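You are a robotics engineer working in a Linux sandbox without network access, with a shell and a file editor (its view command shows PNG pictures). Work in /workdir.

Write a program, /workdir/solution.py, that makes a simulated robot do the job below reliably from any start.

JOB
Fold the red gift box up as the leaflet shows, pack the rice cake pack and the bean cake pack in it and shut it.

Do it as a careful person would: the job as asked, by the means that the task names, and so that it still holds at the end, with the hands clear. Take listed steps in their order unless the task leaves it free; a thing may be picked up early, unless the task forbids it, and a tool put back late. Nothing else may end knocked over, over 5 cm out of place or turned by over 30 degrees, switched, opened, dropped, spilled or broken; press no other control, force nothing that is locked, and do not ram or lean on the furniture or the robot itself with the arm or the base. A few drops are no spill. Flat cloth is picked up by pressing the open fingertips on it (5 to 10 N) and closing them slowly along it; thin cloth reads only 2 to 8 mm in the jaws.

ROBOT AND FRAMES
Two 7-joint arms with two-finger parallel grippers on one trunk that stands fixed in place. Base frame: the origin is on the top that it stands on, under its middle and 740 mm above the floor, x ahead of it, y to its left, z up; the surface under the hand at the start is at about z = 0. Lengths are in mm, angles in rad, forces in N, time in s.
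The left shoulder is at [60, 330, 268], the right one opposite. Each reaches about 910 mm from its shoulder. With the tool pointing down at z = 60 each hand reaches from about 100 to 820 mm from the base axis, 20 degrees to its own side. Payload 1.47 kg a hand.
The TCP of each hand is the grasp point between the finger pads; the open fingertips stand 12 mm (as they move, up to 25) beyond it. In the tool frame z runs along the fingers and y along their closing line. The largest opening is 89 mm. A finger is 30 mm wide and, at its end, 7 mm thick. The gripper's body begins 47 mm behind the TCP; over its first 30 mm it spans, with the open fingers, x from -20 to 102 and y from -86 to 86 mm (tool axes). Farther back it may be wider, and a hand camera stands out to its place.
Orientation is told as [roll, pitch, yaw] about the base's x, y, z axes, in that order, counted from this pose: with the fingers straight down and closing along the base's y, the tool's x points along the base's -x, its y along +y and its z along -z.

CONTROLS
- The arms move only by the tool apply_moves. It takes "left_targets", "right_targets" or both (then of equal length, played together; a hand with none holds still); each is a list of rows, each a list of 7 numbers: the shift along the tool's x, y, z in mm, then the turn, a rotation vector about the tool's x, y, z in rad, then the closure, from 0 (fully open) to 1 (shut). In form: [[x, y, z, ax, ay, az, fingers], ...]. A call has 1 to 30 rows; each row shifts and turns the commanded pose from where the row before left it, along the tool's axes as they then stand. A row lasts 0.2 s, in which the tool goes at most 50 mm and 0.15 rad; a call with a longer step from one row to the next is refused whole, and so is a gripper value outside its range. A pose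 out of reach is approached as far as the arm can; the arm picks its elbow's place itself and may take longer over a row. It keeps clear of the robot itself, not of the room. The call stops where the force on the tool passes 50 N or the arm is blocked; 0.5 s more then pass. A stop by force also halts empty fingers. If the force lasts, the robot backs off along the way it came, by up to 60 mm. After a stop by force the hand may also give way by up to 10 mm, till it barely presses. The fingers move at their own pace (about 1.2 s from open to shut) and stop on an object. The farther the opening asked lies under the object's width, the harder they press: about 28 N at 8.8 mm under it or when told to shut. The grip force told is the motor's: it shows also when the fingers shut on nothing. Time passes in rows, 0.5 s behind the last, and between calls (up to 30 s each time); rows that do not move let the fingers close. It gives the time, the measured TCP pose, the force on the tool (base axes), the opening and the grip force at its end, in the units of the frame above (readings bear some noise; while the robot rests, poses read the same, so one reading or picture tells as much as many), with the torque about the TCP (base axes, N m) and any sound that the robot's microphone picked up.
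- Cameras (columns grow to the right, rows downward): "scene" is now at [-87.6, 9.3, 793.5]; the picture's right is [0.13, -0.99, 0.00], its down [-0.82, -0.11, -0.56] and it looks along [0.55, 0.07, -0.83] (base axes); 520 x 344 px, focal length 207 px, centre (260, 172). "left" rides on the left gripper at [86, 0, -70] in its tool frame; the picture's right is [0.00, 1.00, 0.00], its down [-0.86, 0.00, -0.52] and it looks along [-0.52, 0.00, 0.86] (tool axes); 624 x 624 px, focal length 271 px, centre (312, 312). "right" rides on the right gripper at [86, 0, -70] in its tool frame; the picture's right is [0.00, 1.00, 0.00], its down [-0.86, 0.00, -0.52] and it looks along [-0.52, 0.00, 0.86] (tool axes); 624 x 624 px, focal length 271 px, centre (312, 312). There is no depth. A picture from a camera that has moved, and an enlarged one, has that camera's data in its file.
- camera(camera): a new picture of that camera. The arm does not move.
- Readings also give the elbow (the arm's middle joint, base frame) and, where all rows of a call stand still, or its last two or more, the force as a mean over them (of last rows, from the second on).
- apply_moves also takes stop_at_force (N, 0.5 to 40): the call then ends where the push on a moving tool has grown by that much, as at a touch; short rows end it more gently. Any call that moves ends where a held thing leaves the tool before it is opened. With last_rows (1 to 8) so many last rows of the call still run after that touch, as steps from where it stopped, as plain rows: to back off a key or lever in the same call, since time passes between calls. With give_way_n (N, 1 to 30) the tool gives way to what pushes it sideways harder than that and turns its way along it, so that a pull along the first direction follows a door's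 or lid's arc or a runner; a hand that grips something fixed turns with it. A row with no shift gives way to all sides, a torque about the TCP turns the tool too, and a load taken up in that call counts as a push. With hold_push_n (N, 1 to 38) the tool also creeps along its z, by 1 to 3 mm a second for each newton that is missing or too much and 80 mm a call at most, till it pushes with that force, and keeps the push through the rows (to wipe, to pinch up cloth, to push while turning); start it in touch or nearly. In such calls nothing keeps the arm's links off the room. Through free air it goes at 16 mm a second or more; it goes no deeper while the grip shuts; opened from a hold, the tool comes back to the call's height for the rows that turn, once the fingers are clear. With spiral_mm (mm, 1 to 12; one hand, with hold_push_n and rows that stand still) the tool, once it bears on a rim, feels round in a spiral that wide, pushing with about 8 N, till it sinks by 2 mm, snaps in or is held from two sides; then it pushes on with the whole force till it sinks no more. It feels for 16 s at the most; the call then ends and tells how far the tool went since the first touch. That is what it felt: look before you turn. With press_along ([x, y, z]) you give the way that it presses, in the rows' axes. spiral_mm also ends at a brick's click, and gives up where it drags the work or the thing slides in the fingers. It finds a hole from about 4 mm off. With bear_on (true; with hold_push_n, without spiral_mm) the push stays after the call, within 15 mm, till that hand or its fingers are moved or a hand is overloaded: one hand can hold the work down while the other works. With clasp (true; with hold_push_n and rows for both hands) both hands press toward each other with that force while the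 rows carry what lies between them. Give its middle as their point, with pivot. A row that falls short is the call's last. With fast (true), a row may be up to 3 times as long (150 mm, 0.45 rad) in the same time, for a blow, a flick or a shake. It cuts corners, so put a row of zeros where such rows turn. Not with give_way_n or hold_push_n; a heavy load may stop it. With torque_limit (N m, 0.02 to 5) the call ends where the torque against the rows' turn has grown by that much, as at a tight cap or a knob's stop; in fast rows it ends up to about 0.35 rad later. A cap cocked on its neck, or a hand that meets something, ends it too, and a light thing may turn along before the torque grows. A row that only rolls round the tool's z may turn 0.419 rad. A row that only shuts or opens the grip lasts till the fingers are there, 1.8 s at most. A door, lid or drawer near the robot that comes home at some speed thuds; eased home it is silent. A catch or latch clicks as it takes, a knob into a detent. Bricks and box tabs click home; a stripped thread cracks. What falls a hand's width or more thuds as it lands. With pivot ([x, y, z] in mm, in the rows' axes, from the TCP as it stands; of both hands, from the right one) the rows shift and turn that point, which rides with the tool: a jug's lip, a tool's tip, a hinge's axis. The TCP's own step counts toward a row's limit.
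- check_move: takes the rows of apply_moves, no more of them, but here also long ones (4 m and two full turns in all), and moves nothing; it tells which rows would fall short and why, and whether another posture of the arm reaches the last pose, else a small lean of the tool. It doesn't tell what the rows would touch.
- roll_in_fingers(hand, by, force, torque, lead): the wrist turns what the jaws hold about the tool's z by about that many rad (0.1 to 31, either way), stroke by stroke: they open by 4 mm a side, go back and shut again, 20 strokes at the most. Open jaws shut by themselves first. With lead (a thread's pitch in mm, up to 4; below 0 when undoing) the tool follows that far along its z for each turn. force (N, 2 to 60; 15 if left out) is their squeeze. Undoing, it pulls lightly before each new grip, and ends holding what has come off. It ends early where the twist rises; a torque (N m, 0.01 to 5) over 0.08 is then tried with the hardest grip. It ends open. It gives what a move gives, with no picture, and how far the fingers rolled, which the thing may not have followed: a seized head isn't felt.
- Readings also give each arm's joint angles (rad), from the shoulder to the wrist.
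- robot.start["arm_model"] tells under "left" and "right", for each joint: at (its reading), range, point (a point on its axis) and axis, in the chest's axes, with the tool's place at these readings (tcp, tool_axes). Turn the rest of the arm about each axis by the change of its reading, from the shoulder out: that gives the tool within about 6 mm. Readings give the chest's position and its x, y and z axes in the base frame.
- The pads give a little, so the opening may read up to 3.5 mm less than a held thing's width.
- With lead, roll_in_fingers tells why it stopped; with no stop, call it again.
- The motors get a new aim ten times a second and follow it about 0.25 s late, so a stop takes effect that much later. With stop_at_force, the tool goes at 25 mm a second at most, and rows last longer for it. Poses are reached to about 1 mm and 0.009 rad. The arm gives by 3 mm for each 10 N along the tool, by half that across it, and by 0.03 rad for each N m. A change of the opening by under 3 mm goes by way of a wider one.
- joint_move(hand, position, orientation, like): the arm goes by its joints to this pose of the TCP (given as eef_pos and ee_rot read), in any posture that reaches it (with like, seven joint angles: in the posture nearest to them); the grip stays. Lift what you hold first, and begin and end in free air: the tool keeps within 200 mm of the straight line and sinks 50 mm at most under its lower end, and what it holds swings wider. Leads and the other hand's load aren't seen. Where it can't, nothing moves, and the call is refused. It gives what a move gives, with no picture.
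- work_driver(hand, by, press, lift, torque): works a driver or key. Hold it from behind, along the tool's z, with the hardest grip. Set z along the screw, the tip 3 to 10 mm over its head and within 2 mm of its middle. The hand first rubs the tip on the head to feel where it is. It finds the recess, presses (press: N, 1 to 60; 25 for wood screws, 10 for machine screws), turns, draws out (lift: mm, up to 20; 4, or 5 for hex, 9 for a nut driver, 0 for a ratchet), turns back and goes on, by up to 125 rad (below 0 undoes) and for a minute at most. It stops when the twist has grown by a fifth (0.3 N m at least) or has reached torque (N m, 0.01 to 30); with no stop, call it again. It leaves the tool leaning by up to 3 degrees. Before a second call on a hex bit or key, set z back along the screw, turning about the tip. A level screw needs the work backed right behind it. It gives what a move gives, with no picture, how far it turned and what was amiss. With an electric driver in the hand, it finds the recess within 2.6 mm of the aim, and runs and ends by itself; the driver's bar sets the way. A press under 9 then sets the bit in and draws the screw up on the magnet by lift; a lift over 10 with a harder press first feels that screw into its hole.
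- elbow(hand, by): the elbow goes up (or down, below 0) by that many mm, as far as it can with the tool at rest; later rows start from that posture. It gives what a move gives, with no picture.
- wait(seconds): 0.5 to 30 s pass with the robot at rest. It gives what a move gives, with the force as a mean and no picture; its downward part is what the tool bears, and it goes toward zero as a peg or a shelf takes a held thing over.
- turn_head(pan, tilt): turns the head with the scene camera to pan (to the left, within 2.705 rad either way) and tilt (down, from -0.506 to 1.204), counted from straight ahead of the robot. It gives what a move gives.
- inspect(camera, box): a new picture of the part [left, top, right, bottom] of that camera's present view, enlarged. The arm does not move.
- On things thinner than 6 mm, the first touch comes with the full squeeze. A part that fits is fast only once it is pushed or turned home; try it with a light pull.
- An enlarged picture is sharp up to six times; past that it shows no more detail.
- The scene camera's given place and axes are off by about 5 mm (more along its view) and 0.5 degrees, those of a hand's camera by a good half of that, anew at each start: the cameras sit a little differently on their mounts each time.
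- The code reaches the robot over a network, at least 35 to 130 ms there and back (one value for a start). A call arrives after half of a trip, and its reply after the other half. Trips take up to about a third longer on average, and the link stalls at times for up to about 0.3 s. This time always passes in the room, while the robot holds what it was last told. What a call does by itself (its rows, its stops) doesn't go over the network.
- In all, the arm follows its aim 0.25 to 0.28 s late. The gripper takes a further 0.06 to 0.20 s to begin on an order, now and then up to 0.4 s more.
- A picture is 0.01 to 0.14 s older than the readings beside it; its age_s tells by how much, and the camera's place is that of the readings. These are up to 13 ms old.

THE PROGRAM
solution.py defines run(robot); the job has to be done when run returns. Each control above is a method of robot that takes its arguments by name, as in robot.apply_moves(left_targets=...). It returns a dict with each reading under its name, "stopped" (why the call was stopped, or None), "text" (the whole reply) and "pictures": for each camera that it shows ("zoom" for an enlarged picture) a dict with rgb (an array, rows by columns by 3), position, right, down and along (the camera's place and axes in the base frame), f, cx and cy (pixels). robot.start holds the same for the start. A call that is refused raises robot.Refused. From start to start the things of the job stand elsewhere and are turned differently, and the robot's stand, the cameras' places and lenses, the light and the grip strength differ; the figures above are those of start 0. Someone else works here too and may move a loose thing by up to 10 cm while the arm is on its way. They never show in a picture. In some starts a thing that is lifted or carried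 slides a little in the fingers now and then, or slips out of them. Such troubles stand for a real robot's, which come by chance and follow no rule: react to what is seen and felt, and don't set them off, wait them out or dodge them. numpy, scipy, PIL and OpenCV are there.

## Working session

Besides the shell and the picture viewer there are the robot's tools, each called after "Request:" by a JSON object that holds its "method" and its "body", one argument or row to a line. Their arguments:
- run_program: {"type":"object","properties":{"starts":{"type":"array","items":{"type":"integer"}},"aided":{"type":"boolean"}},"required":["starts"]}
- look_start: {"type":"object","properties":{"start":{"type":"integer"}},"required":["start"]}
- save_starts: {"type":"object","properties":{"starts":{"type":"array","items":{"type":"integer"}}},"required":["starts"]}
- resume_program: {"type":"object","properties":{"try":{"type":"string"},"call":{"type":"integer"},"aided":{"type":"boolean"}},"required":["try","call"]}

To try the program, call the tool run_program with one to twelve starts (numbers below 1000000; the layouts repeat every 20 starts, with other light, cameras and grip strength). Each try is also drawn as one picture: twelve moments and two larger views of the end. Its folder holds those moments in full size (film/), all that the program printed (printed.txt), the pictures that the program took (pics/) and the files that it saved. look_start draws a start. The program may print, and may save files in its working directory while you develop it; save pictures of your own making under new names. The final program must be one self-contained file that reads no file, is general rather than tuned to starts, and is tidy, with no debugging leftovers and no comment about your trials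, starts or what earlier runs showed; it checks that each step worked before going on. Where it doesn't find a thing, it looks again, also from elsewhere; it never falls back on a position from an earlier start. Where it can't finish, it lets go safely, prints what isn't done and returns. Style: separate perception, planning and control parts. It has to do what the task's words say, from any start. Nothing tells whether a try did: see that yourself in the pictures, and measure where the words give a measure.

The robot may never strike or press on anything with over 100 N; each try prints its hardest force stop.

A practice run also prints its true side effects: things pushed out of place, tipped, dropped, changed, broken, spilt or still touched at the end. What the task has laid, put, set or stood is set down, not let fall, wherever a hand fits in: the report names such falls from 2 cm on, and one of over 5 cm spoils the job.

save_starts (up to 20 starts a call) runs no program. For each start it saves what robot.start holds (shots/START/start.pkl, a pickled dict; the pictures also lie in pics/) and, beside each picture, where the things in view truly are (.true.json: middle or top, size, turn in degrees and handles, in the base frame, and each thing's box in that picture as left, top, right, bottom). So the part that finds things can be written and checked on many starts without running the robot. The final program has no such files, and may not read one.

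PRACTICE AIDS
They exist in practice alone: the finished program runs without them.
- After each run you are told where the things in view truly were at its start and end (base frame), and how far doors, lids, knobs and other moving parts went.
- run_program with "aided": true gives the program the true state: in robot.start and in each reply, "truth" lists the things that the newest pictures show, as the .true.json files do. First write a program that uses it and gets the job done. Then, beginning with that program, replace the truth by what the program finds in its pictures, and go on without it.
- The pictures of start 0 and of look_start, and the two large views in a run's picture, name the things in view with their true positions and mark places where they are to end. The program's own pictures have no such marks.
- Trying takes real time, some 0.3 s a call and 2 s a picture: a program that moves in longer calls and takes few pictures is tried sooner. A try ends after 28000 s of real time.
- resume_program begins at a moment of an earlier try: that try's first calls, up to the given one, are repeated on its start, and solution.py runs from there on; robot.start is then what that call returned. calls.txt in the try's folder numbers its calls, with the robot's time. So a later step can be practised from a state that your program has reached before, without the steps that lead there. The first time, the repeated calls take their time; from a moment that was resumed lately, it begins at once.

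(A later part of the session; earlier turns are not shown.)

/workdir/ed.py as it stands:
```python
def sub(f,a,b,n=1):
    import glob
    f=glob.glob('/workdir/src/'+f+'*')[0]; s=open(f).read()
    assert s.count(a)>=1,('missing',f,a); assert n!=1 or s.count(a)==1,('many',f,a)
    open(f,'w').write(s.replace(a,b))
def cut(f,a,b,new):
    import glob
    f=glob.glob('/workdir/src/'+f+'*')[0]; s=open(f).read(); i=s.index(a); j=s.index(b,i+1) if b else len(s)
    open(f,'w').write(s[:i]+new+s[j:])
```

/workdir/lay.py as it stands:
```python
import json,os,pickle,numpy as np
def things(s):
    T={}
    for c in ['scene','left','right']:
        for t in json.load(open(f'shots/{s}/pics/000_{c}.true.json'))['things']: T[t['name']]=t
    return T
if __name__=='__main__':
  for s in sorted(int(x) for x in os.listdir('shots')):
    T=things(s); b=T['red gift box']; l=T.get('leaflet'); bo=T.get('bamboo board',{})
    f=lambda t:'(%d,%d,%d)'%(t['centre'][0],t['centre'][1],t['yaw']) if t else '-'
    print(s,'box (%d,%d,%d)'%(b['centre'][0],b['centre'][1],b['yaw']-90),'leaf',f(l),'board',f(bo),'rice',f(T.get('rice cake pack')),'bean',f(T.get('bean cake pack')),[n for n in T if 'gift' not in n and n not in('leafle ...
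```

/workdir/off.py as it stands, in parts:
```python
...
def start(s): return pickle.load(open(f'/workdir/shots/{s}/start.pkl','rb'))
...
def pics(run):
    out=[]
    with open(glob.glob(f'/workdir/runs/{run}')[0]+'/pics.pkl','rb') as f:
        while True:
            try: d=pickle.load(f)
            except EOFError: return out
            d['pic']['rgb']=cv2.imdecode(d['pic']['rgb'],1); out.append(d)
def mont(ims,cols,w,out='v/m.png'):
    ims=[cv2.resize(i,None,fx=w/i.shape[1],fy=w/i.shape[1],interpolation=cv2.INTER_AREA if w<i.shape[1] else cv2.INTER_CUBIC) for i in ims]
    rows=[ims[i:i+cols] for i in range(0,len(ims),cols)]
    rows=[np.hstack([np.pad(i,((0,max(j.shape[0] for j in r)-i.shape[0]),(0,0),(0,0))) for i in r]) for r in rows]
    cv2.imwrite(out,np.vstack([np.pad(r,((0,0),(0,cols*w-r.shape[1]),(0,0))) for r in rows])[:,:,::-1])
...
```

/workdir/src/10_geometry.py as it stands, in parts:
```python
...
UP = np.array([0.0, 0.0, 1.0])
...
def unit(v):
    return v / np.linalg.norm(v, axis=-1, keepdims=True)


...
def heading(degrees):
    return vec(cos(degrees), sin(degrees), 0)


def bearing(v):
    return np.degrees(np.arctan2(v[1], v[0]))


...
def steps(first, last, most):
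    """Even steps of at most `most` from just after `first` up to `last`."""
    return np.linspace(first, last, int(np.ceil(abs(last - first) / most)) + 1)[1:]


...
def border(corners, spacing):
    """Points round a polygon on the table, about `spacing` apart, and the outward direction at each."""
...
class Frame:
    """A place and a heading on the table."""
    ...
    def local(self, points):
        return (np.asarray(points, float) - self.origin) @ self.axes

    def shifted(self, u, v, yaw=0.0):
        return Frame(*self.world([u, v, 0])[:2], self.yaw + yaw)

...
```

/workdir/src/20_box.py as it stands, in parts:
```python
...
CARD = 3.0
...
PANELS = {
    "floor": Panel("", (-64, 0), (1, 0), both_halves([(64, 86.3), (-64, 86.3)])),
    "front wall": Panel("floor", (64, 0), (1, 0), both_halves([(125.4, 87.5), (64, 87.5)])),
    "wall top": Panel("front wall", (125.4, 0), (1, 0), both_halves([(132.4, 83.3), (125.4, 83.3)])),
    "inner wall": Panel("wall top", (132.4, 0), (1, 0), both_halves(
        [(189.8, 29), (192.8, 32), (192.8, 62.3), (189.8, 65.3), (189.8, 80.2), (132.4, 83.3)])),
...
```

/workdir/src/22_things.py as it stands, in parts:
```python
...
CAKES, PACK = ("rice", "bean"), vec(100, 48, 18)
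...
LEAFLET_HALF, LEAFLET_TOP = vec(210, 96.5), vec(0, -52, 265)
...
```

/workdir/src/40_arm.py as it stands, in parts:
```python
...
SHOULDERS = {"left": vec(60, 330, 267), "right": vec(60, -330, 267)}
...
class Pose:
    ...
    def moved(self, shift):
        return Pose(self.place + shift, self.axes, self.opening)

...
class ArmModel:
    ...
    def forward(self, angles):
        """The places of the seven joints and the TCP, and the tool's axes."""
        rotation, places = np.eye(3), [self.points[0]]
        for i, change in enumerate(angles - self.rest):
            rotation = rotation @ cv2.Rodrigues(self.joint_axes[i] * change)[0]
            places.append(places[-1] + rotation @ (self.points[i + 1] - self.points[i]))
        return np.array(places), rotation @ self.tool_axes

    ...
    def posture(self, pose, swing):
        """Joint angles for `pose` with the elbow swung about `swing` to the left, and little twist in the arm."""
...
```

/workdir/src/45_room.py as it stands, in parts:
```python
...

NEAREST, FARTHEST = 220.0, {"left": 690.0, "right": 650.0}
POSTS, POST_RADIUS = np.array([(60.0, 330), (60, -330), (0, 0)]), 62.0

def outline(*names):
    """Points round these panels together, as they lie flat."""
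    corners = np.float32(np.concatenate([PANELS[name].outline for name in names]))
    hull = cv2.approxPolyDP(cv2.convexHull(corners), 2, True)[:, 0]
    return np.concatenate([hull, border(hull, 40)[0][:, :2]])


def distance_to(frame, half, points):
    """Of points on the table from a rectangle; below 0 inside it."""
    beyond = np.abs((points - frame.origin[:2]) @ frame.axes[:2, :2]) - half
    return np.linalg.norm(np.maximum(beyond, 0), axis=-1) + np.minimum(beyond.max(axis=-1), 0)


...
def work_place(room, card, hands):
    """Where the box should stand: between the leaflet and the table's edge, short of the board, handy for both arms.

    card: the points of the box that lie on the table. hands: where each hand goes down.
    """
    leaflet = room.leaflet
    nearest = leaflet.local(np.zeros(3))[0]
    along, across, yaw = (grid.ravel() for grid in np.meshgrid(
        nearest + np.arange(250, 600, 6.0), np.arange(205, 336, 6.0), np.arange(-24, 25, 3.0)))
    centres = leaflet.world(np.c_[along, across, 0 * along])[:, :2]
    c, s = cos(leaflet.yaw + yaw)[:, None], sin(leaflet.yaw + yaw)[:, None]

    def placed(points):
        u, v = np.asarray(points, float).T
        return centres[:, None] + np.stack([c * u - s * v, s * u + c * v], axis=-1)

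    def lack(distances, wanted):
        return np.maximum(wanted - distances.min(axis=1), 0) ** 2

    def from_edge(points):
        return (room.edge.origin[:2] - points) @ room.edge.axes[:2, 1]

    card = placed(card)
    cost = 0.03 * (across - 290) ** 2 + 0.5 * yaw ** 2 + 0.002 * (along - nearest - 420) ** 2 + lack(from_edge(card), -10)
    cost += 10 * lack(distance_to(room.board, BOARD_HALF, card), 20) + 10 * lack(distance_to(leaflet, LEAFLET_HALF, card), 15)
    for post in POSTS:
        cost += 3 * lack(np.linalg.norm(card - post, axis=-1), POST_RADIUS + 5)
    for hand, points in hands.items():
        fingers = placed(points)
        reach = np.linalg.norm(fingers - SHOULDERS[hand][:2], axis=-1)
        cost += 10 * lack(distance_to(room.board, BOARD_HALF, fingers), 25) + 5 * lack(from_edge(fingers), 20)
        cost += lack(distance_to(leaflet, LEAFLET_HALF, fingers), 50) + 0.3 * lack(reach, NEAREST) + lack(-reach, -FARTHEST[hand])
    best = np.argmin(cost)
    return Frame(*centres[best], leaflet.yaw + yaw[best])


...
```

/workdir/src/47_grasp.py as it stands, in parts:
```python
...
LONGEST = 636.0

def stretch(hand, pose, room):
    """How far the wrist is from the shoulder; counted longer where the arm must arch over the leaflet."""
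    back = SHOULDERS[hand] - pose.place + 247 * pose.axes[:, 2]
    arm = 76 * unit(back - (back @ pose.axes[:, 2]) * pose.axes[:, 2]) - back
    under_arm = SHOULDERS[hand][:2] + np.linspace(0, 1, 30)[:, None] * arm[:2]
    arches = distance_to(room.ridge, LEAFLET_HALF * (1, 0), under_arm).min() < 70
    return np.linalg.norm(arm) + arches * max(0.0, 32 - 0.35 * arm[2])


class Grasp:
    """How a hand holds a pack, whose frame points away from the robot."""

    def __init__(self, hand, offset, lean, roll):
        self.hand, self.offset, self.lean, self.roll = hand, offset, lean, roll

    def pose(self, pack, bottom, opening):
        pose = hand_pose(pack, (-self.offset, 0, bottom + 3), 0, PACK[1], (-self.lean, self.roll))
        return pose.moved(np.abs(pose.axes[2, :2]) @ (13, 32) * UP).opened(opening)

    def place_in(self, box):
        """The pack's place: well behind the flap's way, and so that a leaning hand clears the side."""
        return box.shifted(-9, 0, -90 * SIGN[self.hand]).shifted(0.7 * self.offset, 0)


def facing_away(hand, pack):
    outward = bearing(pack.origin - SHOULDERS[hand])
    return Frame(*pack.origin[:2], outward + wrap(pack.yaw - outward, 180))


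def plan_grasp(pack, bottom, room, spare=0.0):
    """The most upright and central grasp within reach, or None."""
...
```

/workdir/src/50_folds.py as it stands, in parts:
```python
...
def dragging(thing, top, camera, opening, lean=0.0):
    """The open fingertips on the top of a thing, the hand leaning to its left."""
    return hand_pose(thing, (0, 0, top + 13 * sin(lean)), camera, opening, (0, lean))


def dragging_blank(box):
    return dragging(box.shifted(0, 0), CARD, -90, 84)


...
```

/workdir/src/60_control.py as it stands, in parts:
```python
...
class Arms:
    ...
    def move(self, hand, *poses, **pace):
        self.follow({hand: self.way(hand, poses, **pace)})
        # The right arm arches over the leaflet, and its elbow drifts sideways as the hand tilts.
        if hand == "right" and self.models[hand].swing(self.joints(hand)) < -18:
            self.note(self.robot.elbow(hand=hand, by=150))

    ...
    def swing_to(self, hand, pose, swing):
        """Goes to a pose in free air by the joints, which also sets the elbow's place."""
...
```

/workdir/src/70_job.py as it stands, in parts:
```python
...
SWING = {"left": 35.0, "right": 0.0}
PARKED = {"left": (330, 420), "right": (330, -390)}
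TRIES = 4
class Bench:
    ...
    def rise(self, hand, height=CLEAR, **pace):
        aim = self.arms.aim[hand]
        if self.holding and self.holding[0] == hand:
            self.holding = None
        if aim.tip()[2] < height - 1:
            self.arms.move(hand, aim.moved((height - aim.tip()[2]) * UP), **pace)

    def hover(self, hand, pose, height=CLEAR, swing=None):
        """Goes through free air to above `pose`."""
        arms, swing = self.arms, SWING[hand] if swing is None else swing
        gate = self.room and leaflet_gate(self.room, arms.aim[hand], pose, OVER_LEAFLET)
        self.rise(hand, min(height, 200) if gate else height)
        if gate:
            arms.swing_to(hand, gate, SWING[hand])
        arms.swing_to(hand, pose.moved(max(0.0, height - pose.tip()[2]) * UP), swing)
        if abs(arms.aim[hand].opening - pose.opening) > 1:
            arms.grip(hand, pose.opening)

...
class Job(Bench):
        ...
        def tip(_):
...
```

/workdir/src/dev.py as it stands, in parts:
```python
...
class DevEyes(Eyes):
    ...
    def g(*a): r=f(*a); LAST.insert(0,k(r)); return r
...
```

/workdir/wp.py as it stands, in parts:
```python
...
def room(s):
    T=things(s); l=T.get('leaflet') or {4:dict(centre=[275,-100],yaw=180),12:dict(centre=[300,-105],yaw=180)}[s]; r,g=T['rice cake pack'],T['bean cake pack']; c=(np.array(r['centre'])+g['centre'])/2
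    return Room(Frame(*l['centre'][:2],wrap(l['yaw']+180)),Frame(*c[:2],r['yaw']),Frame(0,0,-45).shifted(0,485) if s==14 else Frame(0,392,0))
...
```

Request:
{"method": "run_program", "body": {
  "starts": [1,8,14,16],
  "aided": true
}}

```text
start 1: the program ran to its end; ended at 82 s after 89 calls; force stops 0; side effects: none; picture: runs/048_start1/film.png
truly, at the start (base frame, mm): red gift box middle [294.0, 168.0, 2.0], turned 95.0 degrees; rice cake pack middle [631.0, 221.0, 17.0], turned -56.0 degrees; red gift box inside top [292.0, 168.0, 3.0], turned 95.0 degrees; bean cake pack middle [713.0, 277.0, 17.0], turned -56.0 degrees; leaflet middle [283.0, -90.0, 133.0], turned -174.0 degrees; red gift box left front ear middle [394.0, 60.0, 2.0], turned to -0.0 degrees (shut 90.0, open 0.0); red gift box left side middle [304.0, 52.0, 2.0], turned to -0.0 degrees (shut 90.0, open 0.0); red gift box inner wall middle [455.0, 183.0, 2.0], turned to -0.0 degrees (shut 90.0, open 0.0); red gift box wall top middle [422.0, 180.0, 2.0], turned to -0.0 degrees (shut 90.0, open 0.0); red gift box right front ear middle [374.0, 293.0, 2.0], turned to -0.0 degrees (shut 90.0, open 0.0); red gift box front wall middle [388.0, 177.0, 2.0], turned to -0.0 degrees (shut 90.0, open 0.0); red gift box right side middle [284.0, 285.0, 2.0], turned to -0.0 degrees (shut 90.0, open 0.0); red gift box left back ear middle [215.0, 44.0, 2.0], turned to 0.0 degrees (shut 90.0, open 0.0); red gift box right back ear middle [194.0, 277.0, 2.0], turned to 0.0 degrees (shut 90.0, open 0.0); red gift box back wall middle [200.0, 160.0, 2.0], turned to -0.0 degrees (shut 90.0, open 0.0); bamboo board middle [672.0, 249.0, 6.0], turned -56.0 degrees
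truly, at the end (base frame, mm): red gift box middle [325.0, 200.0, 2.0], turned 101.0 degrees; rice cake pack middle [631.0, 221.0, 17.0], turned -56.0 degrees; red gift box inside top [323.0, 200.0, 3.0], turned 101.0 degrees; bean cake pack middle [713.0, 277.0, 17.0], turned -56.0 degrees; red gift box front wall middle [418.0, 218.0, 2.0], turned to 0.0 degrees (shut 90.0, open 0.0); red gift box back wall middle [232.0, 182.0, 2.0], turned to 0.0 degrees (shut 90.0, open 0.0); red gift box right side middle [302.0, 315.0, 2.0], turned to 0.2 degrees (shut 90.0, open 0.0); red gift box left side middle [347.0, 85.0, 2.0], turned to 0.2 degrees (shut 90.0, open 0.0); red gift box wall top middle [451.0, 225.0, 2.0], turned to 0.0 degrees (shut 90.0, open 0.0); red gift box right front ear middle [391.0, 332.0, 2.0], turned to 0.1 degrees (shut 90.0, open 0.0); red gift box right back ear middle [214.0, 298.0, 2.0], turned to 0.1 degrees (shut 90.0, open 0.0); red gift box left front ear middle [436.0, 103.0, 2.0], turned to 0.2 degrees (shut 90.0, open 0.0); red gift box left back ear middle [259.0, 68.0, 2.0], turned to 0.2 degrees (shut 90.0, open 0.0); red gift box inner wall middle [484.0, 231.0, 2.0], turned to 0.0 degrees (shut 90.0, open 0.0); red gift box lid middle [144.0, 165.0, 2.0], turned to -0.0 degrees (shut 90.0, open 0.0); red gift box right lid wing middle [121.0, 266.0, 2.0], turned to 0.1 degrees (shut 90.0, open 0.0)
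truly, parts that move: red gift box left front ear turns from 90 (shut) to 0 (open) degrees: -0 at the start, -0 to 0.2 on the way, 0.2 at the end; red gift box left side turns from 90 (shut) to 0 (open) degrees: -0 at the start, -0 to 0.2 on the way, 0.2 at the end; red gift box inner wall turns from 90 (shut) to 0 (open) degrees: -0 at the start, -0 to -0 on the way, 0 at the end; red gift box wall top turns from 90 (shut) to 0 (open) degrees: -0 at the start, -0 to -0 on the way, 0 at the end; red gift box right front ear turns from 90 (shut) to 0 (open) degrees: -0 at the start, -0 to 0.1 on the way, 0.1 at the end; red gift box front wall turns from 90 (shut) to 0 (open) degrees: -0 at the start, -0 to 0.2 on the way, 0 at the end; red gift box right side turns from 90 (shut) to 0 (open) degrees: -0 at the start, -0 to 0.2 on the way, 0.2 at the end; red gift box left back ear turns from 90 (shut) to 0 (open) degrees: 0 at the start, 0 to 0.2 on the way, 0.2 at the end
FAILED 89 88:it does not stay as it should

start 8: the program ran to its end; ended at 721 s after 574 calls; force stops 0; side effects: none; picture: runs/048_start8/film.png
truly, at the start (base frame, mm): red gift box middle [408.0, 145.0, 2.0], turned 99.0 degrees; rice cake pack middle [788.0, 95.0, 17.0], turned -113.0 degrees; red gift box inside top [407.0, 144.0, 3.0], turned 99.0 degrees; bean cake pack middle [880.0, 56.0, 17.0], turned -113.0 degrees; leaflet middle [365.0, -127.0, 133.0], turned -173.0 degrees; red gift box left side middle [427.0, 29.0, 2.0], turned to -0.0 degrees (shut 90.0, open 0.0); red gift box left front ear middle [516.0, 44.0, 2.0], turned to -0.0 degrees (shut 90.0, open 0.0); red gift box right side middle [389.0, 260.0, 2.0], turned to -0.0 degrees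 (shut 90.0, open 0.0); red gift box left back ear middle [338.0, 15.0, 2.0], turned to 0.0 degrees (shut 90.0, open 0.0); red gift box right back ear middle [300.0, 246.0, 2.0], turned to 0.0 degrees (shut 90.0, open 0.0); red gift box right front ear middle [478.0, 275.0, 2.0], turned to -0.0 degrees (shut 90.0, open 0.0); red gift box back wall middle [315.0, 129.0, 2.0], turned to -0.0 degrees (shut 90.0, open 0.0); red gift box front wall middle [502.0, 160.0, 2.0], turned to -0.0 degrees (shut 90.0, open 0.0); red gift box right lid wing middle [207.0, 217.0, 2.0], turned to 0.0 degrees (shut 90.0, open 0.0); red gift box left lid wing middle [240.0, 12.0, 2.0], turned to 0.0 degrees (shut 90.0, open 0.0); red gift box wall top middle [535.0, 165.0, 2.0], turned to -0.0 degrees (shut 90.0, open 0.0)
truly, at the end (base frame, mm): red gift box middle [399.0, 168.0, 2.0], turned 98.0 degrees; red gift box left lid wing middle [406.0, 87.0, 39.0], turned to 92.8 degrees (shut 90.0, open 0.0); red gift box right lid wing middle [384.0, 247.0, 39.0], turned to 94.2 degrees (shut 90.0, open 0.0); red gift box left side middle [411.0, 82.0, 32.0], turned to 89.5 degrees (shut 90.0, open 0.0); red gift box right side middle [387.0, 253.0, 32.0], turned to 89.5 degrees (shut 90.0, open 0.0); red gift box left front ear middle [467.0, 119.0, 32.0], turned to 89.6 degrees (shut 90.0, open 0.0); red gift box wall top middle [459.0, 176.0, 63.0], turned to 87.9 degrees (shut 90.0, open 0.0); leaflet middle [365.0, -127.0, 133.0], turned -173.0 degrees; red gift box lid middle [392.0, 167.0, 61.0], turned to 93.1 degrees (shut 90.0, open 0.0); red gift box left back ear middle [346.0, 102.0, 32.0], turned to 89.5 degrees (shut 90.0, open 0.0); red gift box right back ear middle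 [331.0, 216.0, 32.0], turned to 89.5 degrees (shut 90.0, open 0.0); red gift box lid flap middle [451.0, 175.0, 34.0], turned to 86.7 degrees (shut 90.0, open 0.0); red gift box inner wall middle [456.0, 175.0, 33.0], turned to 91.5 degrees (shut 90.0, open 0.0); red gift box front wall middle [463.0, 176.0, 32.0], turned to 89.5 degrees (shut 90.0, open 0.0); red gift box back wall middle [334.0, 159.0, 32.0], turned to 88.0 degrees (shut 90.0, open 0.0); bamboo board middle [834.0, 75.0, 6.0], turned -113.0 degrees
truly, parts that move: red gift box left side turns from 90 (shut) to 0 (open) degrees: -0 at the start, -0 to 136.9 on the way, 89.5 at the end; red gift box left front ear turns from 90 (shut) to 0 (open) degrees: -0 at the start, -4.4 to 158.1 on the way, 89.6 at the end; red gift box right side turns from 90 (shut) to 0 (open) degrees: -0 at the start, -0 to 136.9 on the way, 89.5 at the end; red gift box left back ear turns from 90 (shut) to 0 (open) degrees: 0 at the start, -4.4 to 155.9 on the way, 89.5 at the end; red gift box right back ear turns from 90 (shut) to 0 (open) degrees: 0 at the start, -4.4 to 158.5 on the way, 89.5 at the end; red gift box right front ear turns from 90 (shut) to 0 (open) degrees: -0 at the start, -4.4 to 159.6 on the way, 89.6 at the end; red gift box back wall turns from 90 (shut) to 0 (open) degrees: -0 at the start, -1 to 90.4 on the way, 88 at the end; red gift box front wall turns from 90 (shut) to 0 (open) degrees: -0 at the start, -0 to 90.5 on the way, 89.5 at the end
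DONE 574

start 14: the program ran to its end; ended at 319 s after 295 calls; force stops 0; side effects: none; picture: runs/048_start14/film.png
truly, at the start (base frame, mm): red gift box middle [429.0, -56.0, 2.0], turned 53.0 degrees; rice cake pack middle [738.0, -263.0, 17.0], turned -141.0 degrees; red gift box inside top [427.0, -55.0, 3.0], turned 53.0 degrees; bean cake pack middle [801.0, -340.0, 17.0], turned -141.0 degrees; leaflet middle [222.0, -256.0, 133.0], turned 133.0 degrees; red gift box right back ear middle [428.0, 92.0, 2.0], turned to 0.0 degrees (shut 90.0, open 0.0); red gift box back wall middle [354.0, 2.0, 2.0], turned to -0.0 degrees (shut 90.0, open 0.0); red gift box right lid wing middle [343.0, 141.0, 2.0], turned to 0.0 degrees (shut 90.0, open 0.0); red gift box lid middle [283.0, 57.0, 2.0], turned to -0.0 degrees (shut 90.0, open 0.0); red gift box right side middle [500.0, 37.0, 2.0], turned to -0.0 degrees (shut 90.0, open 0.0); red gift box left front ear middle [429.0, -203.0, 2.0], turned to -0.0 degrees (shut 90.0, open 0.0); red gift box lid flap middle [215.0, 108.0, 2.0], turned to -0.0 degrees (shut 90.0, open 0.0); red gift box left back ear middle [286.0, -94.0, 2.0], turned to 0.0 degrees (shut 90.0, open 0.0); red gift box left lid wing middle [217.0, -24.0, 2.0], turned to 0.0 degrees (shut 90.0, open 0.0); red gift box right front ear middle [572.0, -18.0, 2.0], turned to -0.0 degrees (shut 90.0, open 0.0); red gift box front wall middle [504.0, -113.0, 2.0], turned to -0.0 degrees (shut 90.0, open 0.0)
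truly, at the end (base frame, mm): red gift box middle [409.0, -8.0, 2.0], turned 46.0 degrees; rice cake pack middle [738.0, -263.0, 17.0], turned -141.0 degrees; red gift box inside top [408.0, -7.0, 3.0], turned 46.0 degrees; red gift box left back ear middle [322.0, -12.0, 37.0], turned to 88.5 degrees (shut 90.0, open 0.0); red gift box left side middle [346.0, -75.0, 32.0], turned to 79.9 degrees (shut 90.0, open 0.0); red gift box inner wall middle [526.0, -119.0, 11.0], turned to 1.5 degrees (shut 90.0, open 0.0); red gift box left front ear middle [411.0, -97.0, 37.0], turned to 87.5 degrees (shut 90.0, open 0.0); red gift box wall top middle [503.0, -97.0, 2.0], turned to 12.8 degrees (shut 90.0, open 0.0); red gift box front wall middle [478.0, -74.0, 2.0], turned to 0.2 degrees (shut 90.0, open 0.0); red gift box right front ear middle [498.0, -4.0, 38.0], turned to 89.3 degrees (shut 90.0, open 0.0); red gift box back wall middle [341.0, 57.0, 2.0], turned to -0.0 degrees (shut 90.0, open 0.0); red gift box right back ear middle [410.0, 80.0, 38.0], turned to 90.1 degrees (shut 90.0, open 0.0); red gift box left lid wing middle [202.0, 45.0, 2.0], turned to 0.1 degrees (shut 90.0, open 0.0); red gift box right side middle [474.0, 59.0, 32.0], turned to 77.6 degrees (shut 90.0, open 0.0); leaflet middle [226.0, -251.0, 133.0], turned 132.0 degrees; red gift box lid middle [276.0, 119.0, 2.0], turned to 0.0 degrees (shut 90.0, open 0.0)
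truly, parts that move: red gift box right back ear turns from 90 (shut) to 0 (open) degrees: 0 at the start, -5.8 to 160.7 on the way, 90.1 at the end; red gift box back wall turns from 90 (shut) to 0 (open) degrees: -0 at the start, -0 to 0.1 on the way, -0 at the end; red gift box right lid wing turns from 90 (shut) to 0 (open) degrees: 0 at the start, 0 to 0.1 on the way, 0.1 at the end; red gift box lid turns from 90 (shut) to 0 (open) degrees: -0 at the start, -0.1 to -0 on the way, 0 at the end; red gift box right side turns from 90 (shut) to 0 (open) degrees: -0 at the start, -0 to 137.7 on the way, 77.6 at the end; red gift box left front ear turns from 90 (shut) to 0 (open) degrees: -0 at the start, -6.6 to 155.6 on the way, 87.5 at the end; red gift box lid flap turns from 90 (shut) to 0 (open) degrees: -0 at the start, -0 to -0 on the way, -0 at the end; red gift box left back ear turns from 90 (shut) to 0 (open) degrees: 0 at the start, -6.6 to 157.5 on the way, 88.5 at the end
FAILED 295 274:a move was cut short: out of reach 275:a move was cut short: out of reach 281:a move was cut short: out of reach 282:a move was cut short: out of reach

start 16: the program ran to its end; ended at 88 s after 93 calls; force stops 0; side effects: none; picture: runs/048_start16/film.png
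truly, at the start (base frame, mm): red gift box middle [293.0, 151.0, 2.0], turned 82.0 degrees; rice cake pack middle [643.0, 46.0, 17.0], turned 3.0 degrees; red gift box inside top [291.0, 151.0, 3.0], turned 82.0 degrees; bean cake pack middle [638.0, 146.0, 17.0], turned 3.0 degrees; leaflet middle [315.0, -101.0, 133.0], turned 178.0 degrees; red gift box right front ear middle [399.0, 254.0, 2.0], turned to -0.0 degrees (shut 90.0, open 0.0); red gift box left front ear middle [366.0, 22.0, 2.0], turned to -0.0 degrees (shut 90.0, open 0.0); red gift box right side middle [309.0, 267.0, 2.0], turned to -0.0 degrees (shut 90.0, open 0.0); red gift box inner wall middle [453.0, 128.0, 2.0], turned to -0.0 degrees (shut 90.0, open 0.0); red gift box wall top middle [420.0, 133.0, 2.0], turned to -0.0 degrees (shut 90.0, open 0.0); red gift box front wall middle [387.0, 138.0, 2.0], turned to -0.0 degrees (shut 90.0, open 0.0); red gift box left side middle [276.0, 35.0, 2.0], turned to -0.0 degrees (shut 90.0, open 0.0); bamboo board middle [640.0, 96.0, 6.0], turned 3.0 degrees; red gift box right back ear middle [220.0, 279.0, 2.0], turned to 0.0 degrees (shut 90.0, open 0.0); red gift box left back ear middle [187.0, 48.0, 2.0], turned to 0.0 degrees (shut 90.0, open 0.0); red gift box back wall middle [199.0, 164.0, 2.0], turned to -0.0 degrees (shut 90.0, open 0.0)
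truly, at the end (base frame, mm): red gift box middle [269.0, 205.0, 2.0], turned 77.0 degrees; rice cake pack middle [643.0, 46.0, 17.0], turned 3.0 degrees; red gift box inside top [267.0, 206.0, 3.0], turned 77.0 degrees; bean cake pack middle [638.0, 146.0, 17.0], turned 3.0 degrees; red gift box back wall middle [177.0, 226.0, 2.0], turned to 0.0 degrees (shut 90.0, open 0.0); red gift box front wall middle [361.0, 184.0, 2.0], turned to 0.0 degrees (shut 90.0, open 0.0); red gift box right side middle [295.0, 319.0, 2.0], turned to 0.2 degrees (shut 90.0, open 0.0); red gift box left side middle [243.0, 91.0, 2.0], turned to 0.1 degrees (shut 90.0, open 0.0); red gift box wall top middle [395.0, 177.0, 2.0], turned to 0.0 degrees (shut 90.0, open 0.0); red gift box right back ear middle [207.0, 339.0, 2.0], turned to 0.2 degrees (shut 90.0, open 0.0); red gift box left back ear middle [155.0, 111.0, 2.0], turned to 0.1 degrees (shut 90.0, open 0.0); red gift box right front ear middle [383.0, 300.0, 2.0], turned to 0.0 degrees (shut 90.0, open 0.0); red gift box left front ear middle [331.0, 71.0, 2.0], turned to 0.0 degrees (shut 90.0, open 0.0); red gift box inner wall middle [427.0, 170.0, 2.0], turned to -0.0 degrees (shut 90.0, open 0.0); red gift box lid middle [89.0, 246.0, 2.0], turned to -0.0 degrees (shut 90.0, open 0.0); red gift box right lid wing middle [109.0, 348.0, 2.0], turned to 0.2 degrees (shut 90.0, open 0.0)
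truly, parts that move: red gift box right front ear turns from 90 (shut) to 0 (open) degrees: -0 at the start, -0 to -0 on the way, 0 at the end; red gift box left front ear turns from 90 (shut) to 0 (open) degrees: -0 at the start, -0 to -0 on the way, 0 at the end; red gift box right side turns from 90 (shut) to 0 (open) degrees: -0 at the start, -0 to 0.2 on the way, 0.2 at the end; red gift box inner wall turns from 90 (shut) to 0 (open) degrees: -0 at the start, -0 to -0 on the way, -0 at the end; red gift box wall top turns from 90 (shut) to 0 (open) degrees: -0 at the start, -0 to -0 on the way, 0 at the end; red gift box front wall turns from 90 (shut) to 0 (open) degrees: -0 at the start, -0 to -0 on the way, 0 at the end; red gift box left side turns from 90 (shut) to 0 (open) degrees: -0 at the start, -0 to 0.1 on the way, 0.1 at the end; red gift box right back ear turns from 90 (shut) to 0 (open) degrees: 0 at the start, 0 to 0.2 on the way, 0.2 at the end
FAILED 93 92:it does not stay as it should
```

```bash
cd /workdir; sed -n 14,42p runs/048_start16/log.txt | cut -c1-150; echo; grep -E 'drag|LOOK' runs/048_start1/log.txt | cut -c1-120 | head -8; echo; grep -E 'leaflet|TROUBLE|REFUSED|reach' runs/048_start14/log.txt | cut -c1-260 | head -7; grep -B6 -m1 TROUBLE runs/048_start14/log.txt | cut -c1-100; echo; grep -E 'PACK|CALIB' runs/048_start8/log.txt | cut -c1-150
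```

```text
17 25 hover L 275,152,134 w0 F0,0,1 o0 e37 
19 30 hover L 326,156,174 w0 F0,-1,0 o0 e32 
CALIB True [79. 77. 86. 88.] [-4.4  3.   5.2 -0.4 -0.2  0.8] [ 1.7 -2.5  3.   0.   0.2 -0.1] [0. 0. 0. 0. 0. 0.]
LOOK err -0.2,-0.3,-0.4  share 0.65 
24 32 hover L 293,150,94 w0 F-1,1,0 o0 e30 
25 34 hover L 293,150,94 w84 F0,0,0 o0 e30 
LOOK err -0.1,-0.7,-0.4  share 0.57 
29 36 drag L 294,148,22 w84 F1,0,0 o0 e13 
30 36 press L 293,149,20 w84 F-1,1,0 o0 e13 
31 37 press L 293,149,18 w84 F0,0,0 o0 e12 
32 38 press L 294,150,17 w84 F0,0,3 o0 e12 
33 39 press L 294,150,17 w85 F-1,1,7 o0 e12 
34 41 drag L 270,202,17 w85 F2,0,3 o0 e21 box=283,186,2,y-9,t0 stopped in row 10 (left hand): the held thing left the tool; the commanded pose is now 
35 42 drag L 267,208,16 w85 F0,-2,7 o0 e22 box=283,189,2,y-9,t0
36 43 rise L 263,209,35 w84 F0,1,0 o0 e28 box=283,190,2,y-9,t0 stopped in row 2 (left hand): the held thing left the tool; the commanded pose is now t
37 45 rise L 267,210,73 w84 F0,0,0 o0 e36 
LOOK err -0.7,-1.2,-0.6  share 0.54 
41 47 rise L 265,212,93 w84 F0,0,0 o0 e39 
42 48 hover L 282,188,94 w84 F0,1,-1 o0 e32 
LOOK err -0.4,-1.4,-0.6  share 0.55 
46 49 drag L 285,190,26 w84 F-1,0,0 o0 e17 
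47 50 press L 284,190,22 w84 F-1,0,0 o0 e16 
48 51 press L 284,189,20 w84 F0,0,0 o0 e15 
49 51 press L 284,189,18 w84 F-1,0,0 o0 e15 
50 52 press L 283,188,17 w84 F1,2,5 o0 e14 box=282,190,2,y-9,t0
51 53 press L 283,188,17 w85 F0,1,6 o0 e14 
52 54 press L 283,188,16 w86 F-1,2,10 o0 e14 
53 56 drag L 269,209,16 w86 F3,-1,10 o0 e18 box=274,200,2,y-11,t0
54 57 rise L 265,210,25 w84 F1,0,2 o0 e23 box=273,201,2,y-11,t0 stopped in row 2 (left hand): the held thing left the tool; the commanded pose is now 

LOOK err 1.3,0.4,0.0  share 0.60 
LOOK err 1.1,0.3,0.0  share 0.56 
26 30 drag L 296,166,25 w84 F1,1,0 o0 e15 
32 36 drag L 320,193,17 w83 F0,2,6 o1 e12 box=311,184,2,y7,t0 stopped in row 9 (left hand): the held thing left the tool
33 37 drag L 327,199,16 w85 F-4,-2,18 o0 e11 box=313,186,2,y8,t0
34 39 drag L 329,202,16 w86 F-4,-4,17 o0 e11 box=314,187,2,y8,t0
LOOK err 1.0,0.3,-0.1  share 0.56 
LOOK err 0.6,0.2,-0.1  share 0.55 

1 1 rise L 386,61,321 w89 F-1,0,0 o0 e0 box=429,-56,2,y-37,t0 rice=738,-263,17,y-141,t0 bean=801,-340,17,y-141,t0 leaflet=222,-256,133,y133,t0
5 11 hover R 330,-390,334 w89 F0,0,0 o0 e0 c77w leaflet=226,-251,133,y132,t0
274 305 roll L 541,-132,69 w0 F0,0,0 o11 e179 box=408,-9,2,y-44,t0 left hand out of reach, approached as far as the arm can: row 4 (row 4: the arm is stretched; short by 7.0 mm and 0.087 rad)
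TROUBLE a move was cut short: out of reach
275 306 rise L 539,-131,91 w0 F0,-1,0 o11 e2  left hand out of reach, approached as far as the arm can: row 3 (row 3: the arm is stretched; short by 9.0 mm and 0.0 rad)
TROUBLE a move was cut short: out of reach
281 312 rise L 538,-131,105 w0 F1,1,0 o0 e-177  left hand out of reach, approached as far as the arm can: row 1 (row 1: the arm is stretched; short by 20.0 mm and 0.0 rad)
269 296 press L 507,-120,16 w89 F5,-3,-1 o12 e0 box=408,-10,2,y-43,t0
270 297 press L 507,-118,18 w89 F7,-5,0 o12 e0 box=407,-9,2,y-43,t0
271 300 prise_up L 488,-100,68 w89 F4,-2,4 o13 e0 iw=17 wt=38
272 301 prise_up L 505,-119,67 w89 F0,-1,0 o11 e0 iw=2 wt=13
273 303 roll L 504,-119,67 w0 F0,0,0 o11 e0 box=408,-9,2,y-43,t0
274 305 roll L 541,-132,69 w0 F0,0,0 o11 e179 box=408,-9,2,y-44,t0 left hand out of reach, approache
TROUBLE a move was cut short: out of reach

CALIB True [84. 81. 86. 94.] [ 1.5  3.8  5.   0.1 -0.4 -0.2] [-0.6  0.1  2.5  0.1  0.2 -0.2] [0. 0. 0. 0. 0. 0.]
CALIB True [78. 96. 82. 93.] [ 2.   4.   4.6  0.  -0.3 -0.2] [-0.6  0.1  2.5  0.1  0.2 -0.2] [-0.9 -0.8 -0.6  0.1  0.3 -0.1]
PACK rice None err -2,-1,-0 sure 0.82
PACK bean None err -2,-1,-0 sure 0.79
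PACK rice None err -1,-1,-0 sure 0.82
PACK bean None err -2,-1,-0 sure 0.81
PACK rice left err 0,-1,0 sure 0.74
PACK rice None err -2,-1,-0 sure 0.82
PACK rice left err -0,2,-0 sure 0.70
PACK rice left err -0,2,-0 sure 0.88
PACK rice left err 1,3,0 sure 1.00
PACK bean None err -2,-1,-0 sure 0.79
PACK bean left err 3,6,0 sure 0.67
PACK bean None err -3,-0,-0 sure 0.76
PACK bean left err 1,1,0 sure 0.67
PACK bean left err 0,1,-0 sure 0.93
PACK bean left err 0,6,-1 sure 1.00
```

```bash
cd /workdir && sed -n '/STEP 6/,/STEP 7/p' runs/048_start8/log.txt | grep -E 'drag|rice=|bean=|lower|carry_in|board' | cut -c1-170; for r in 8 14; do grep -oE ' c[0-9]+[ufw]' runs/048_start$r/log.txt | sort -t c -k2 -n | head -3 | xargs; done; grep -E 'LOOK' runs/048_start8/log.txt | awk '{$1="";$2="";print}' | sed 's/share //' | tr '\n' '|'
```

```text
432 530 hover L 771,101,106 w0 F0,-1,0 o0 e0 bamboo board=834,75,6,y-113,t0
436 534 drag L 772,102,59 w60 F1,2,0 o0 e5 
440 539 press L 772,102,52 w60 F0,1,0 o0 e6 rice=788,96,17,y-113,t0
442 540 press L 772,102,52 w60 F0,0,3 o0 e6 rice=789,96,17,y-113,t0
444 544 drag L 776,108,52 w60 F-1,-1,5 o0 e23 rice=785,102,17,y-127,t0
445 546 rise L 775,108,74 w60 F-1,0,0 o0 e21 rice=784,102,17,y-127,t0
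457 563 carry_in L 776,101,40 w72 F1,0,0 o1 e-5 
458 565 carry_in L 776,101,40 w49 F0,0,-1 o0 e-5 rice=782,104,17,y-128,t0
459 566 rise L 777,100,108 w49 F0,-1,-1 o1 e-4 rice=783,103,84,y-128,t0
460 569 hover L 584,137,111 w49 F1,1,0 o0 e-8 rice=586,136,86,y164,t13
461 571 hover L 488,155,112 w49 F0,0,-2 o0 e-4 rice=488,152,88,y131,t10
462 572 hover L 393,174,113 w49 F0,0,-1 o0 e31 rice=391,167,89,y96,t0
466 camera left rice=392,167,90,y96,t0
467 574 carry_in L 395,173,105 w49 F0,1,-1 o0 e30 rice=393,166,81,y96,t0
468 579 lower L 395,171,37 w49 F0,0,-1 o0 e27 bw=37 box=402,167,2,y7,t0 rice=393,165,14,y96,t0 stopped in row 19 (left hand): the force on the tool changed by as much as 
469 580 carry_in L 395,171,37 w58 F1,0,1 o0 e27 bw=36 box=404,168,2,y6,t0 rice=394,165,12,y96,t0
487 601 drag L 868,68,58 w60 F1,0,-1 o0 e2 bean=881,56,17,y-113,t0
493 609 drag L 817,94,52 w60 F0,0,4 o0 e40 bean=819,77,17,y-156,t0
494 610 rise L 817,95,76 w60 F0,0,0 o0 e39 bean=818,77,17,y-156,t0
508 631 carry_in L 804,72,38 w72 F0,0,0 o0 e-10 
509 633 carry_in L 804,72,39 w48 F0,1,0 o0 e-10 bean=818,78,17,y-156,t0
510 634 rise L 805,72,104 w48 F1,0,0 o0 e-8 bean=818,79,83,y-156,t0
511 638 hover L 599,126,107 w48 F0,0,0 o0 e-2 bean=607,122,83,y145,t14
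512 640 hover L 496,153,109 w48 F0,0,-1 o-1 e-1 bean=501,144,85,y118,t10
513 642 hover L 393,180,109 w48 F0,0,-1 o0 e31 bean=394,166,87,y96,t0
517 camera left bean=395,166,87,y96,t0
518 644 carry_in L 394,180,101 w48 F0,-1,0 o0 e31 bean=396,166,79,y96,t0
519 647 lower L 394,179,52 w48 F0,0,1 o0 e35 bean=395,165,30,y96,t0 stopped in row 15 (left hand): the force on the tool changed by as much as was asked; the commanded po
520 648 carry_in L 394,179,52 w58 F0,0,-1 o0 e35 bean=395,165,30,y97,t0
c83w c89u c92w
c77w c77w c86f
  0.5,-0.4,0.3 0.73|  0.5,-0.3,0.3 0.62|  -0.2,-0.0,-0.4 0.63|  -0.5,-0.7,-0.4 0.66|  -0.5,-0.6,-0.3 0.66|  0.1,-0.2,-0.3 0.58|  -0.1,-0.3,0.0 left side 78/78 0.61|  -0.1,-1.9,-0.1 0.78|  -0.4,-1.2,-0.2 0.67|  0.5,-1.3,-0.1 right side 79/78 0.60|  0.7,-1.6,-0.2 0.56|  -0.7,-0.7,-0.2 right front ear 88/89 0.63|  -0.7,-0.2,-0.1 0.65|  -0.7,-0.5,-0.1 right back ear 87/88 0.62|  0.1,-0.7,-0.1 0.74|  0.8,-0.1,0.1 0.54|  0.6,-0.0,0.1 left front ear 90/91 0.59|  0.2,0.2,-0.0 0.58|  0.0,-0.0,0.0 left back ear 89/90 0.55|  -0.3,-1.2,-0.2 0.66|  -0.6,-1.5,0.1 0.63|  0.0,-1.0,0.5 front wall 91/90 0.83|  -0.7,-0.2,0.5 0.71|  -0.4,-1.2,-0.2 0.78|  -0.4,-0.4,-0.2 0.73|  -1.0,-0.8,-0.3 0.74|  -0.9,-0.9,-0.2 floor 40/40 0.67|  -0.9,-0.4,-0.2 0.64|  -1.1,-0.5,-0.2 left wing 95/95 0.64|  -1.1,-1.3,-0.1 0.78|  -1.1,-1.8,-0.3 0.55|  -1.4,-0.5,0.2 flap 52/51 0.53|  -1.8,-0.7,0.2 0.63|  -1.4,-0.7,-0.1 right wing 94/94 0.68|  -1.1,-0.1,0.0 0.74|  -1.4,-0.6,-0.1 floor -1/0 back wall 38/38 0.72|  -1.3,-0.1,-0.1 0.61|  -0.3,-0.4,-0.3 0.60|  0.3,0.3,-0.2 0.67|  -0.3,-0.4,0.6 0.73|  -0.2,-1.0,0.6 0.68|  -0.5,-0.6,0.6 0.71|  -1.0,-0.7,0.6 0.66|  -0.7,-0.6,0.6 0.64|  -0.5,-1.1,-0.1 back wall 89/88 lid 91/93 flap 88/87 0.84|
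```

```bash
cd /workdir && python3 - <<'EOF'
from ed import *
sub('50','dragging(box.shifted(0, 0), CARD, -90, 84)','dragging(box.shifted(-20, -30), CARD, -90, 84, 25)')
sub('45','{"left": 690.0, "right": 650.0}','{"left": 590.0, "right": 650.0}')
cut('45','def outline(','def distance_to(','''def outline(*names):
    """The corners of the hull round these panels, as they lie flat."""
    corners = np.float32(np.concatenate([PANELS[name].outline for name in names]))
    return cv2.approxPolyDP(cv2.convexHull(corners), 2, True)[:, 0]


''')
sub('45','''    card = placed(card)
''','''    rim, outward = (placed(part[:, :2]) for part in border(card, 30))
    card = np.concatenate([placed(card), rim], axis=1)
''')
sub('45','''        cost += 3 * lack(np.linalg.norm(card - post, axis=-1), POST_RADIUS + 5)
''','''        cost += 5 * lack(np.sum((post - rim) * (outward - centres[:, None]), axis=-1).max(axis=1, keepdims=True), POST_RADIUS + 3)
''')
sub('45','card: the points of the box that lie on the table.','card: the hull of what lies on the table.')
sub('70','"right": (330, -390)','"right": (300, -290)')
cut('47','def stretch(','class Grasp','''def to_wrist(hand, pose):
    """The line from the shoulder to the wrist."""
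    back = SHOULDERS[hand] - pose.place + 247 * pose.axes[:, 2]
    return 76 * unit(back - (back @ pose.axes[:, 2]) * pose.axes[:, 2]) - back


def within_reach(hand, pose):
    """A pose in free air, drawn level towards the shoulder if it is too far away."""
    arm = to_wrist(hand, pose)
    return pose.moved(-max(0.0, np.hypot(*arm[:2]) - np.sqrt(LONGEST ** 2 - arm[2] ** 2)) * heading(bearing(arm)))


def stretch(hand, pose, room):
    """How far the wrist is from the shoulder; counted longer where the arm must arch over the leaflet."""
    arm = to_wrist(hand, pose)
    under_arm = SHOULDERS[hand][:2] + np.linspace(0, 1, 30)[:, None] * arm[:2]
    arches = distance_to(room.ridge, LEAFLET_HALF * (1, 0), under_arm).min() < 70
    return np.linalg.norm(arm) + arches * max(0.0, 32 - 0.35 * arm[2])


''')
sub('70','self.arms.move(hand, aim.moved((height - aim.tip()[2]) * UP), **pace)','self.arms.move(hand, *[within_reach(hand, aim.moved(by * UP)) for by in steps(0, height - aim.tip()[2], 40)], **pace)')
sub('70','arms.swing_to(hand, pose.moved(max(0.0, height - pose.tip()[2]) * UP), swing)','arms.swing_to(hand, within_reach(hand, pose.moved(max(0.0, height - pose.tip()[2]) * UP)), swing)')
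EOF
export OMP_NUM_THREADS=1 OPENBLAS_NUM_THREADS=1; python3 wp.py | grep -E '^(0|1|11|14|16|17) '; grep -oE 'box=[^ ]+' runs/048_start8/log.txt | tail -9 | xargs;  python3 - <<'EOF'
from wp import *
R=room(14); T=things(14)
for n in CAKES:
    p=Frame(*T[n+' cake pack']['centre'][:2],T[n+' cake pack']['yaw']); g=plan_grasp(p,8,R)
    for lean,sw in((g.lean,0),(g.lean,25),(40,0),(40,25)):
        g.lean=lean; pose=g.pose(facing_away('right',p),8,48); a=M['right'].posture(pose,sw); P=M['right'].forward(a)[0]
        pts=np.concatenate([np.linspace(P[i],P[j],20) for i,j in((0,2),(3,5),(5,6),(6,7))]); q=R.ridge.local(pts)-[0,0,265]; q[:,0]=np.maximum(abs(q[:,0])-210,0); c=np.linalg.norm(q,axis=1)
        print(n,lean,sw,np.degrees(a[:2]),c.min().round(),c.argmin()//20,np.linalg.norm(to_wrist('right',pose)).round())
print(R.ridge.local(SHOULDERS['right']))
EOF
```

```text
0 | (330,182,10) L199 R573 lf46 bd20 ed65 po63 | (468,196,-5) L218 R543 lf92 bd59 ed44 po126 | l0,0,0 | l0,0,0
1 | (320,204,18) L173 R606 lf41 bd38 ed47 po65 | (452,206,-3) L198 R540 lf79 bd32 ed41 po109 | l0,0,0 | l0,0,0
11 | (342,175,3) L221 R557 lf58 bd19 ed69 po67 | (454,157,-9) L215 R523 lf75 bd21 ed70 po128 | l0,0,0 | l0,0,0
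14 | (386,18,-71) L465 R446 lf44 bd173 ed67 po176 | (487,-116,-47) L420 R466 lf58 bd153 ed81 po244 | r0,5,0 | r0,30,0
16 | (328,175,7) L202 R557 lf34 bd25 ed70 po60 | (466,176,-5) L215 R524 lf63 bd33 ed63 po132 | l0,0,0 | l0,0,0
17 | (351,174,2) L233 R561 lf46 bd32 ed70 po76 | (465,160,-7) L220 R518 lf58 bd31 ed73 po137 | l0,0,0 | l0,0,0
box=401,167,2,y7,t0 box=402,167,2,y7,t0 box=404,168,2,y6,t0 box=404,168,2,y7,t0 box=404,168,2,y7,t1 box=404,168,2,y7,t0 box=402,168,2,y7,t0 box=401,168,2,y7,t0 box=399,168,2,y8,t0
rice 5 0 [ 4.43 51.35] 86.0 0 586.0
rice 5 25 [20.81 54.35] 74.0 0 586.0
rice 40 0 [-6.25 41.55] 103.0 0 483.0
rice 40 25 [20.06 43.54] 90.0 0 483.0
bean 30 0 [-9.64 53.25] 93.0 0 573.0
bean 30 25 [ 7.28 55.21] 79.0 0 573.0
bean 40 0 [-12.79  52.01] 97.0 0 553.0
bean 40 25 [ 6.35 53.56] 82.0 0 553.0
[ -56.36 -116.95  267.  ]
```

```bash
cd /workdir && python3 -c "
from off import *
P=pics('048_start14'); a=start(14)['pictures']['scene']['rgb']; b=P[0]['pic']['rgb']
mont([x[60:290,170:470] for x in(a,b)],2,600)"
```

```text
(no output)
```

View /workdir/v/m.png

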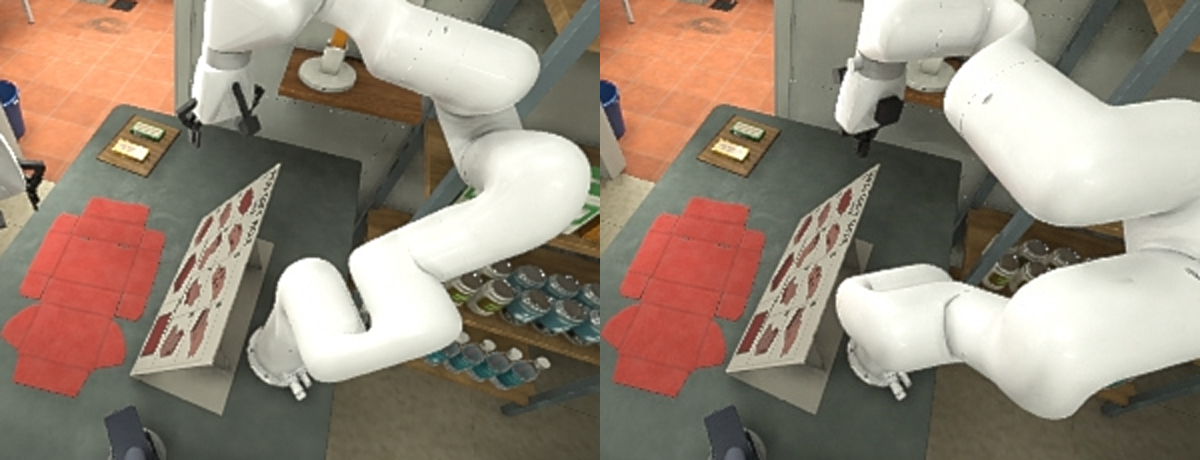

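```bash
cd /workdir && head -5 runs/048_start14/log.txt | cut -c1-70; head -6 runs/047_start14/log.txt | cut -c1-70; python3 - <<'EOF'
from wp import *
for s in [x for x in range(20) if x!=13]:
    d=start(s); R=room(s); print(s,R.ridge.local(d['right_eef_pos']).round(),np.round(d['right_ee_rot'],1)[2],R.ridge.local(d['left_eef_pos']).round()[1:],end=' | ')
P=pics('048_start14'); print(P[0]['reading']['right_joint angles'])
EOF
```

```text
STEP 0 0 finding the things
1 1 rise L 386,61,321 w89 F-1,0,0 o0 e0 box=429,-56,2,y-37,t0 rice=738
2 3 hover L 358,240,328 w89 F1,0,0 o0 e11 
3 5 hover L 330,420,334 w89 F0,1,1 o0 e42 
4 7 hover L 330,420,334 w0 F0,0,0 o0 e41 
1 1 rise L 386,61,321 w89 F-1,0,0 o0 e0 box=429,-56,2,y-37,t0 rice=738
2 3 hover L 358,241,322 w89 F1,0,0 o0 e11 
3 5 hover L 330,420,322 w89 F0,1,1 o0 e40 
4 6 hover L 330,420,322 w89 F0,0,0 o0 e40 
5 10 hover R 330,-420,322 w89 F0,0,0 o0 e-40 c66 
6 11 hover R 330,-420,322 w89 F0,0,0 o0 e-40 c65 
0 [189. 176. 260.] 0.0 [439. 342.] | 1 [184.  92. 269.] 0.0 [632. 273.] | 2 [111.  73. 249.] 0.0 [423. 310.] | 3 [102. 127. 311.] 0.0 [528. 255.] | 4 [ 147. -351.  286.] 0.0 [457. 286.] | 5 [ 88.  77. 291.] 0.0 [533. 337.] | 6 [  6. 144. 301.] 0.0 [448. 329.] | 7 [  6.  80. 240.] 0.0 [423. 342.] | 8 [ 91.  72. 280.] 0.0 [449. 322.] | 9 [152.  96. 241.] 0.0 [612. 254.] | 10 [102. 117. 266.] 0.0 [515. 311.] | 11 [168. 176. 332.] 0.0 [568. 336.] | 12 [ 103. -380.  310.] 0.0 [451. 342.] | 14 [185. 126. 321.] 0.0 [389. 310.] | 15 [ 37.  46. 328.] 0.0 [432. 324.] | 16 [143. 112. 255.] 0.0 [476. 254.] | 17 [100. 137. 307.] 0.0 [652. 297.] | 18 [222. 128. 280.] 0.0 [440. 315.] | 19 [217.   3. 257.] 0.0 [446. 310.] | [-0.22, -0.693, 0.003, 2.334, 0.0, 1.501, -0.218]
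```

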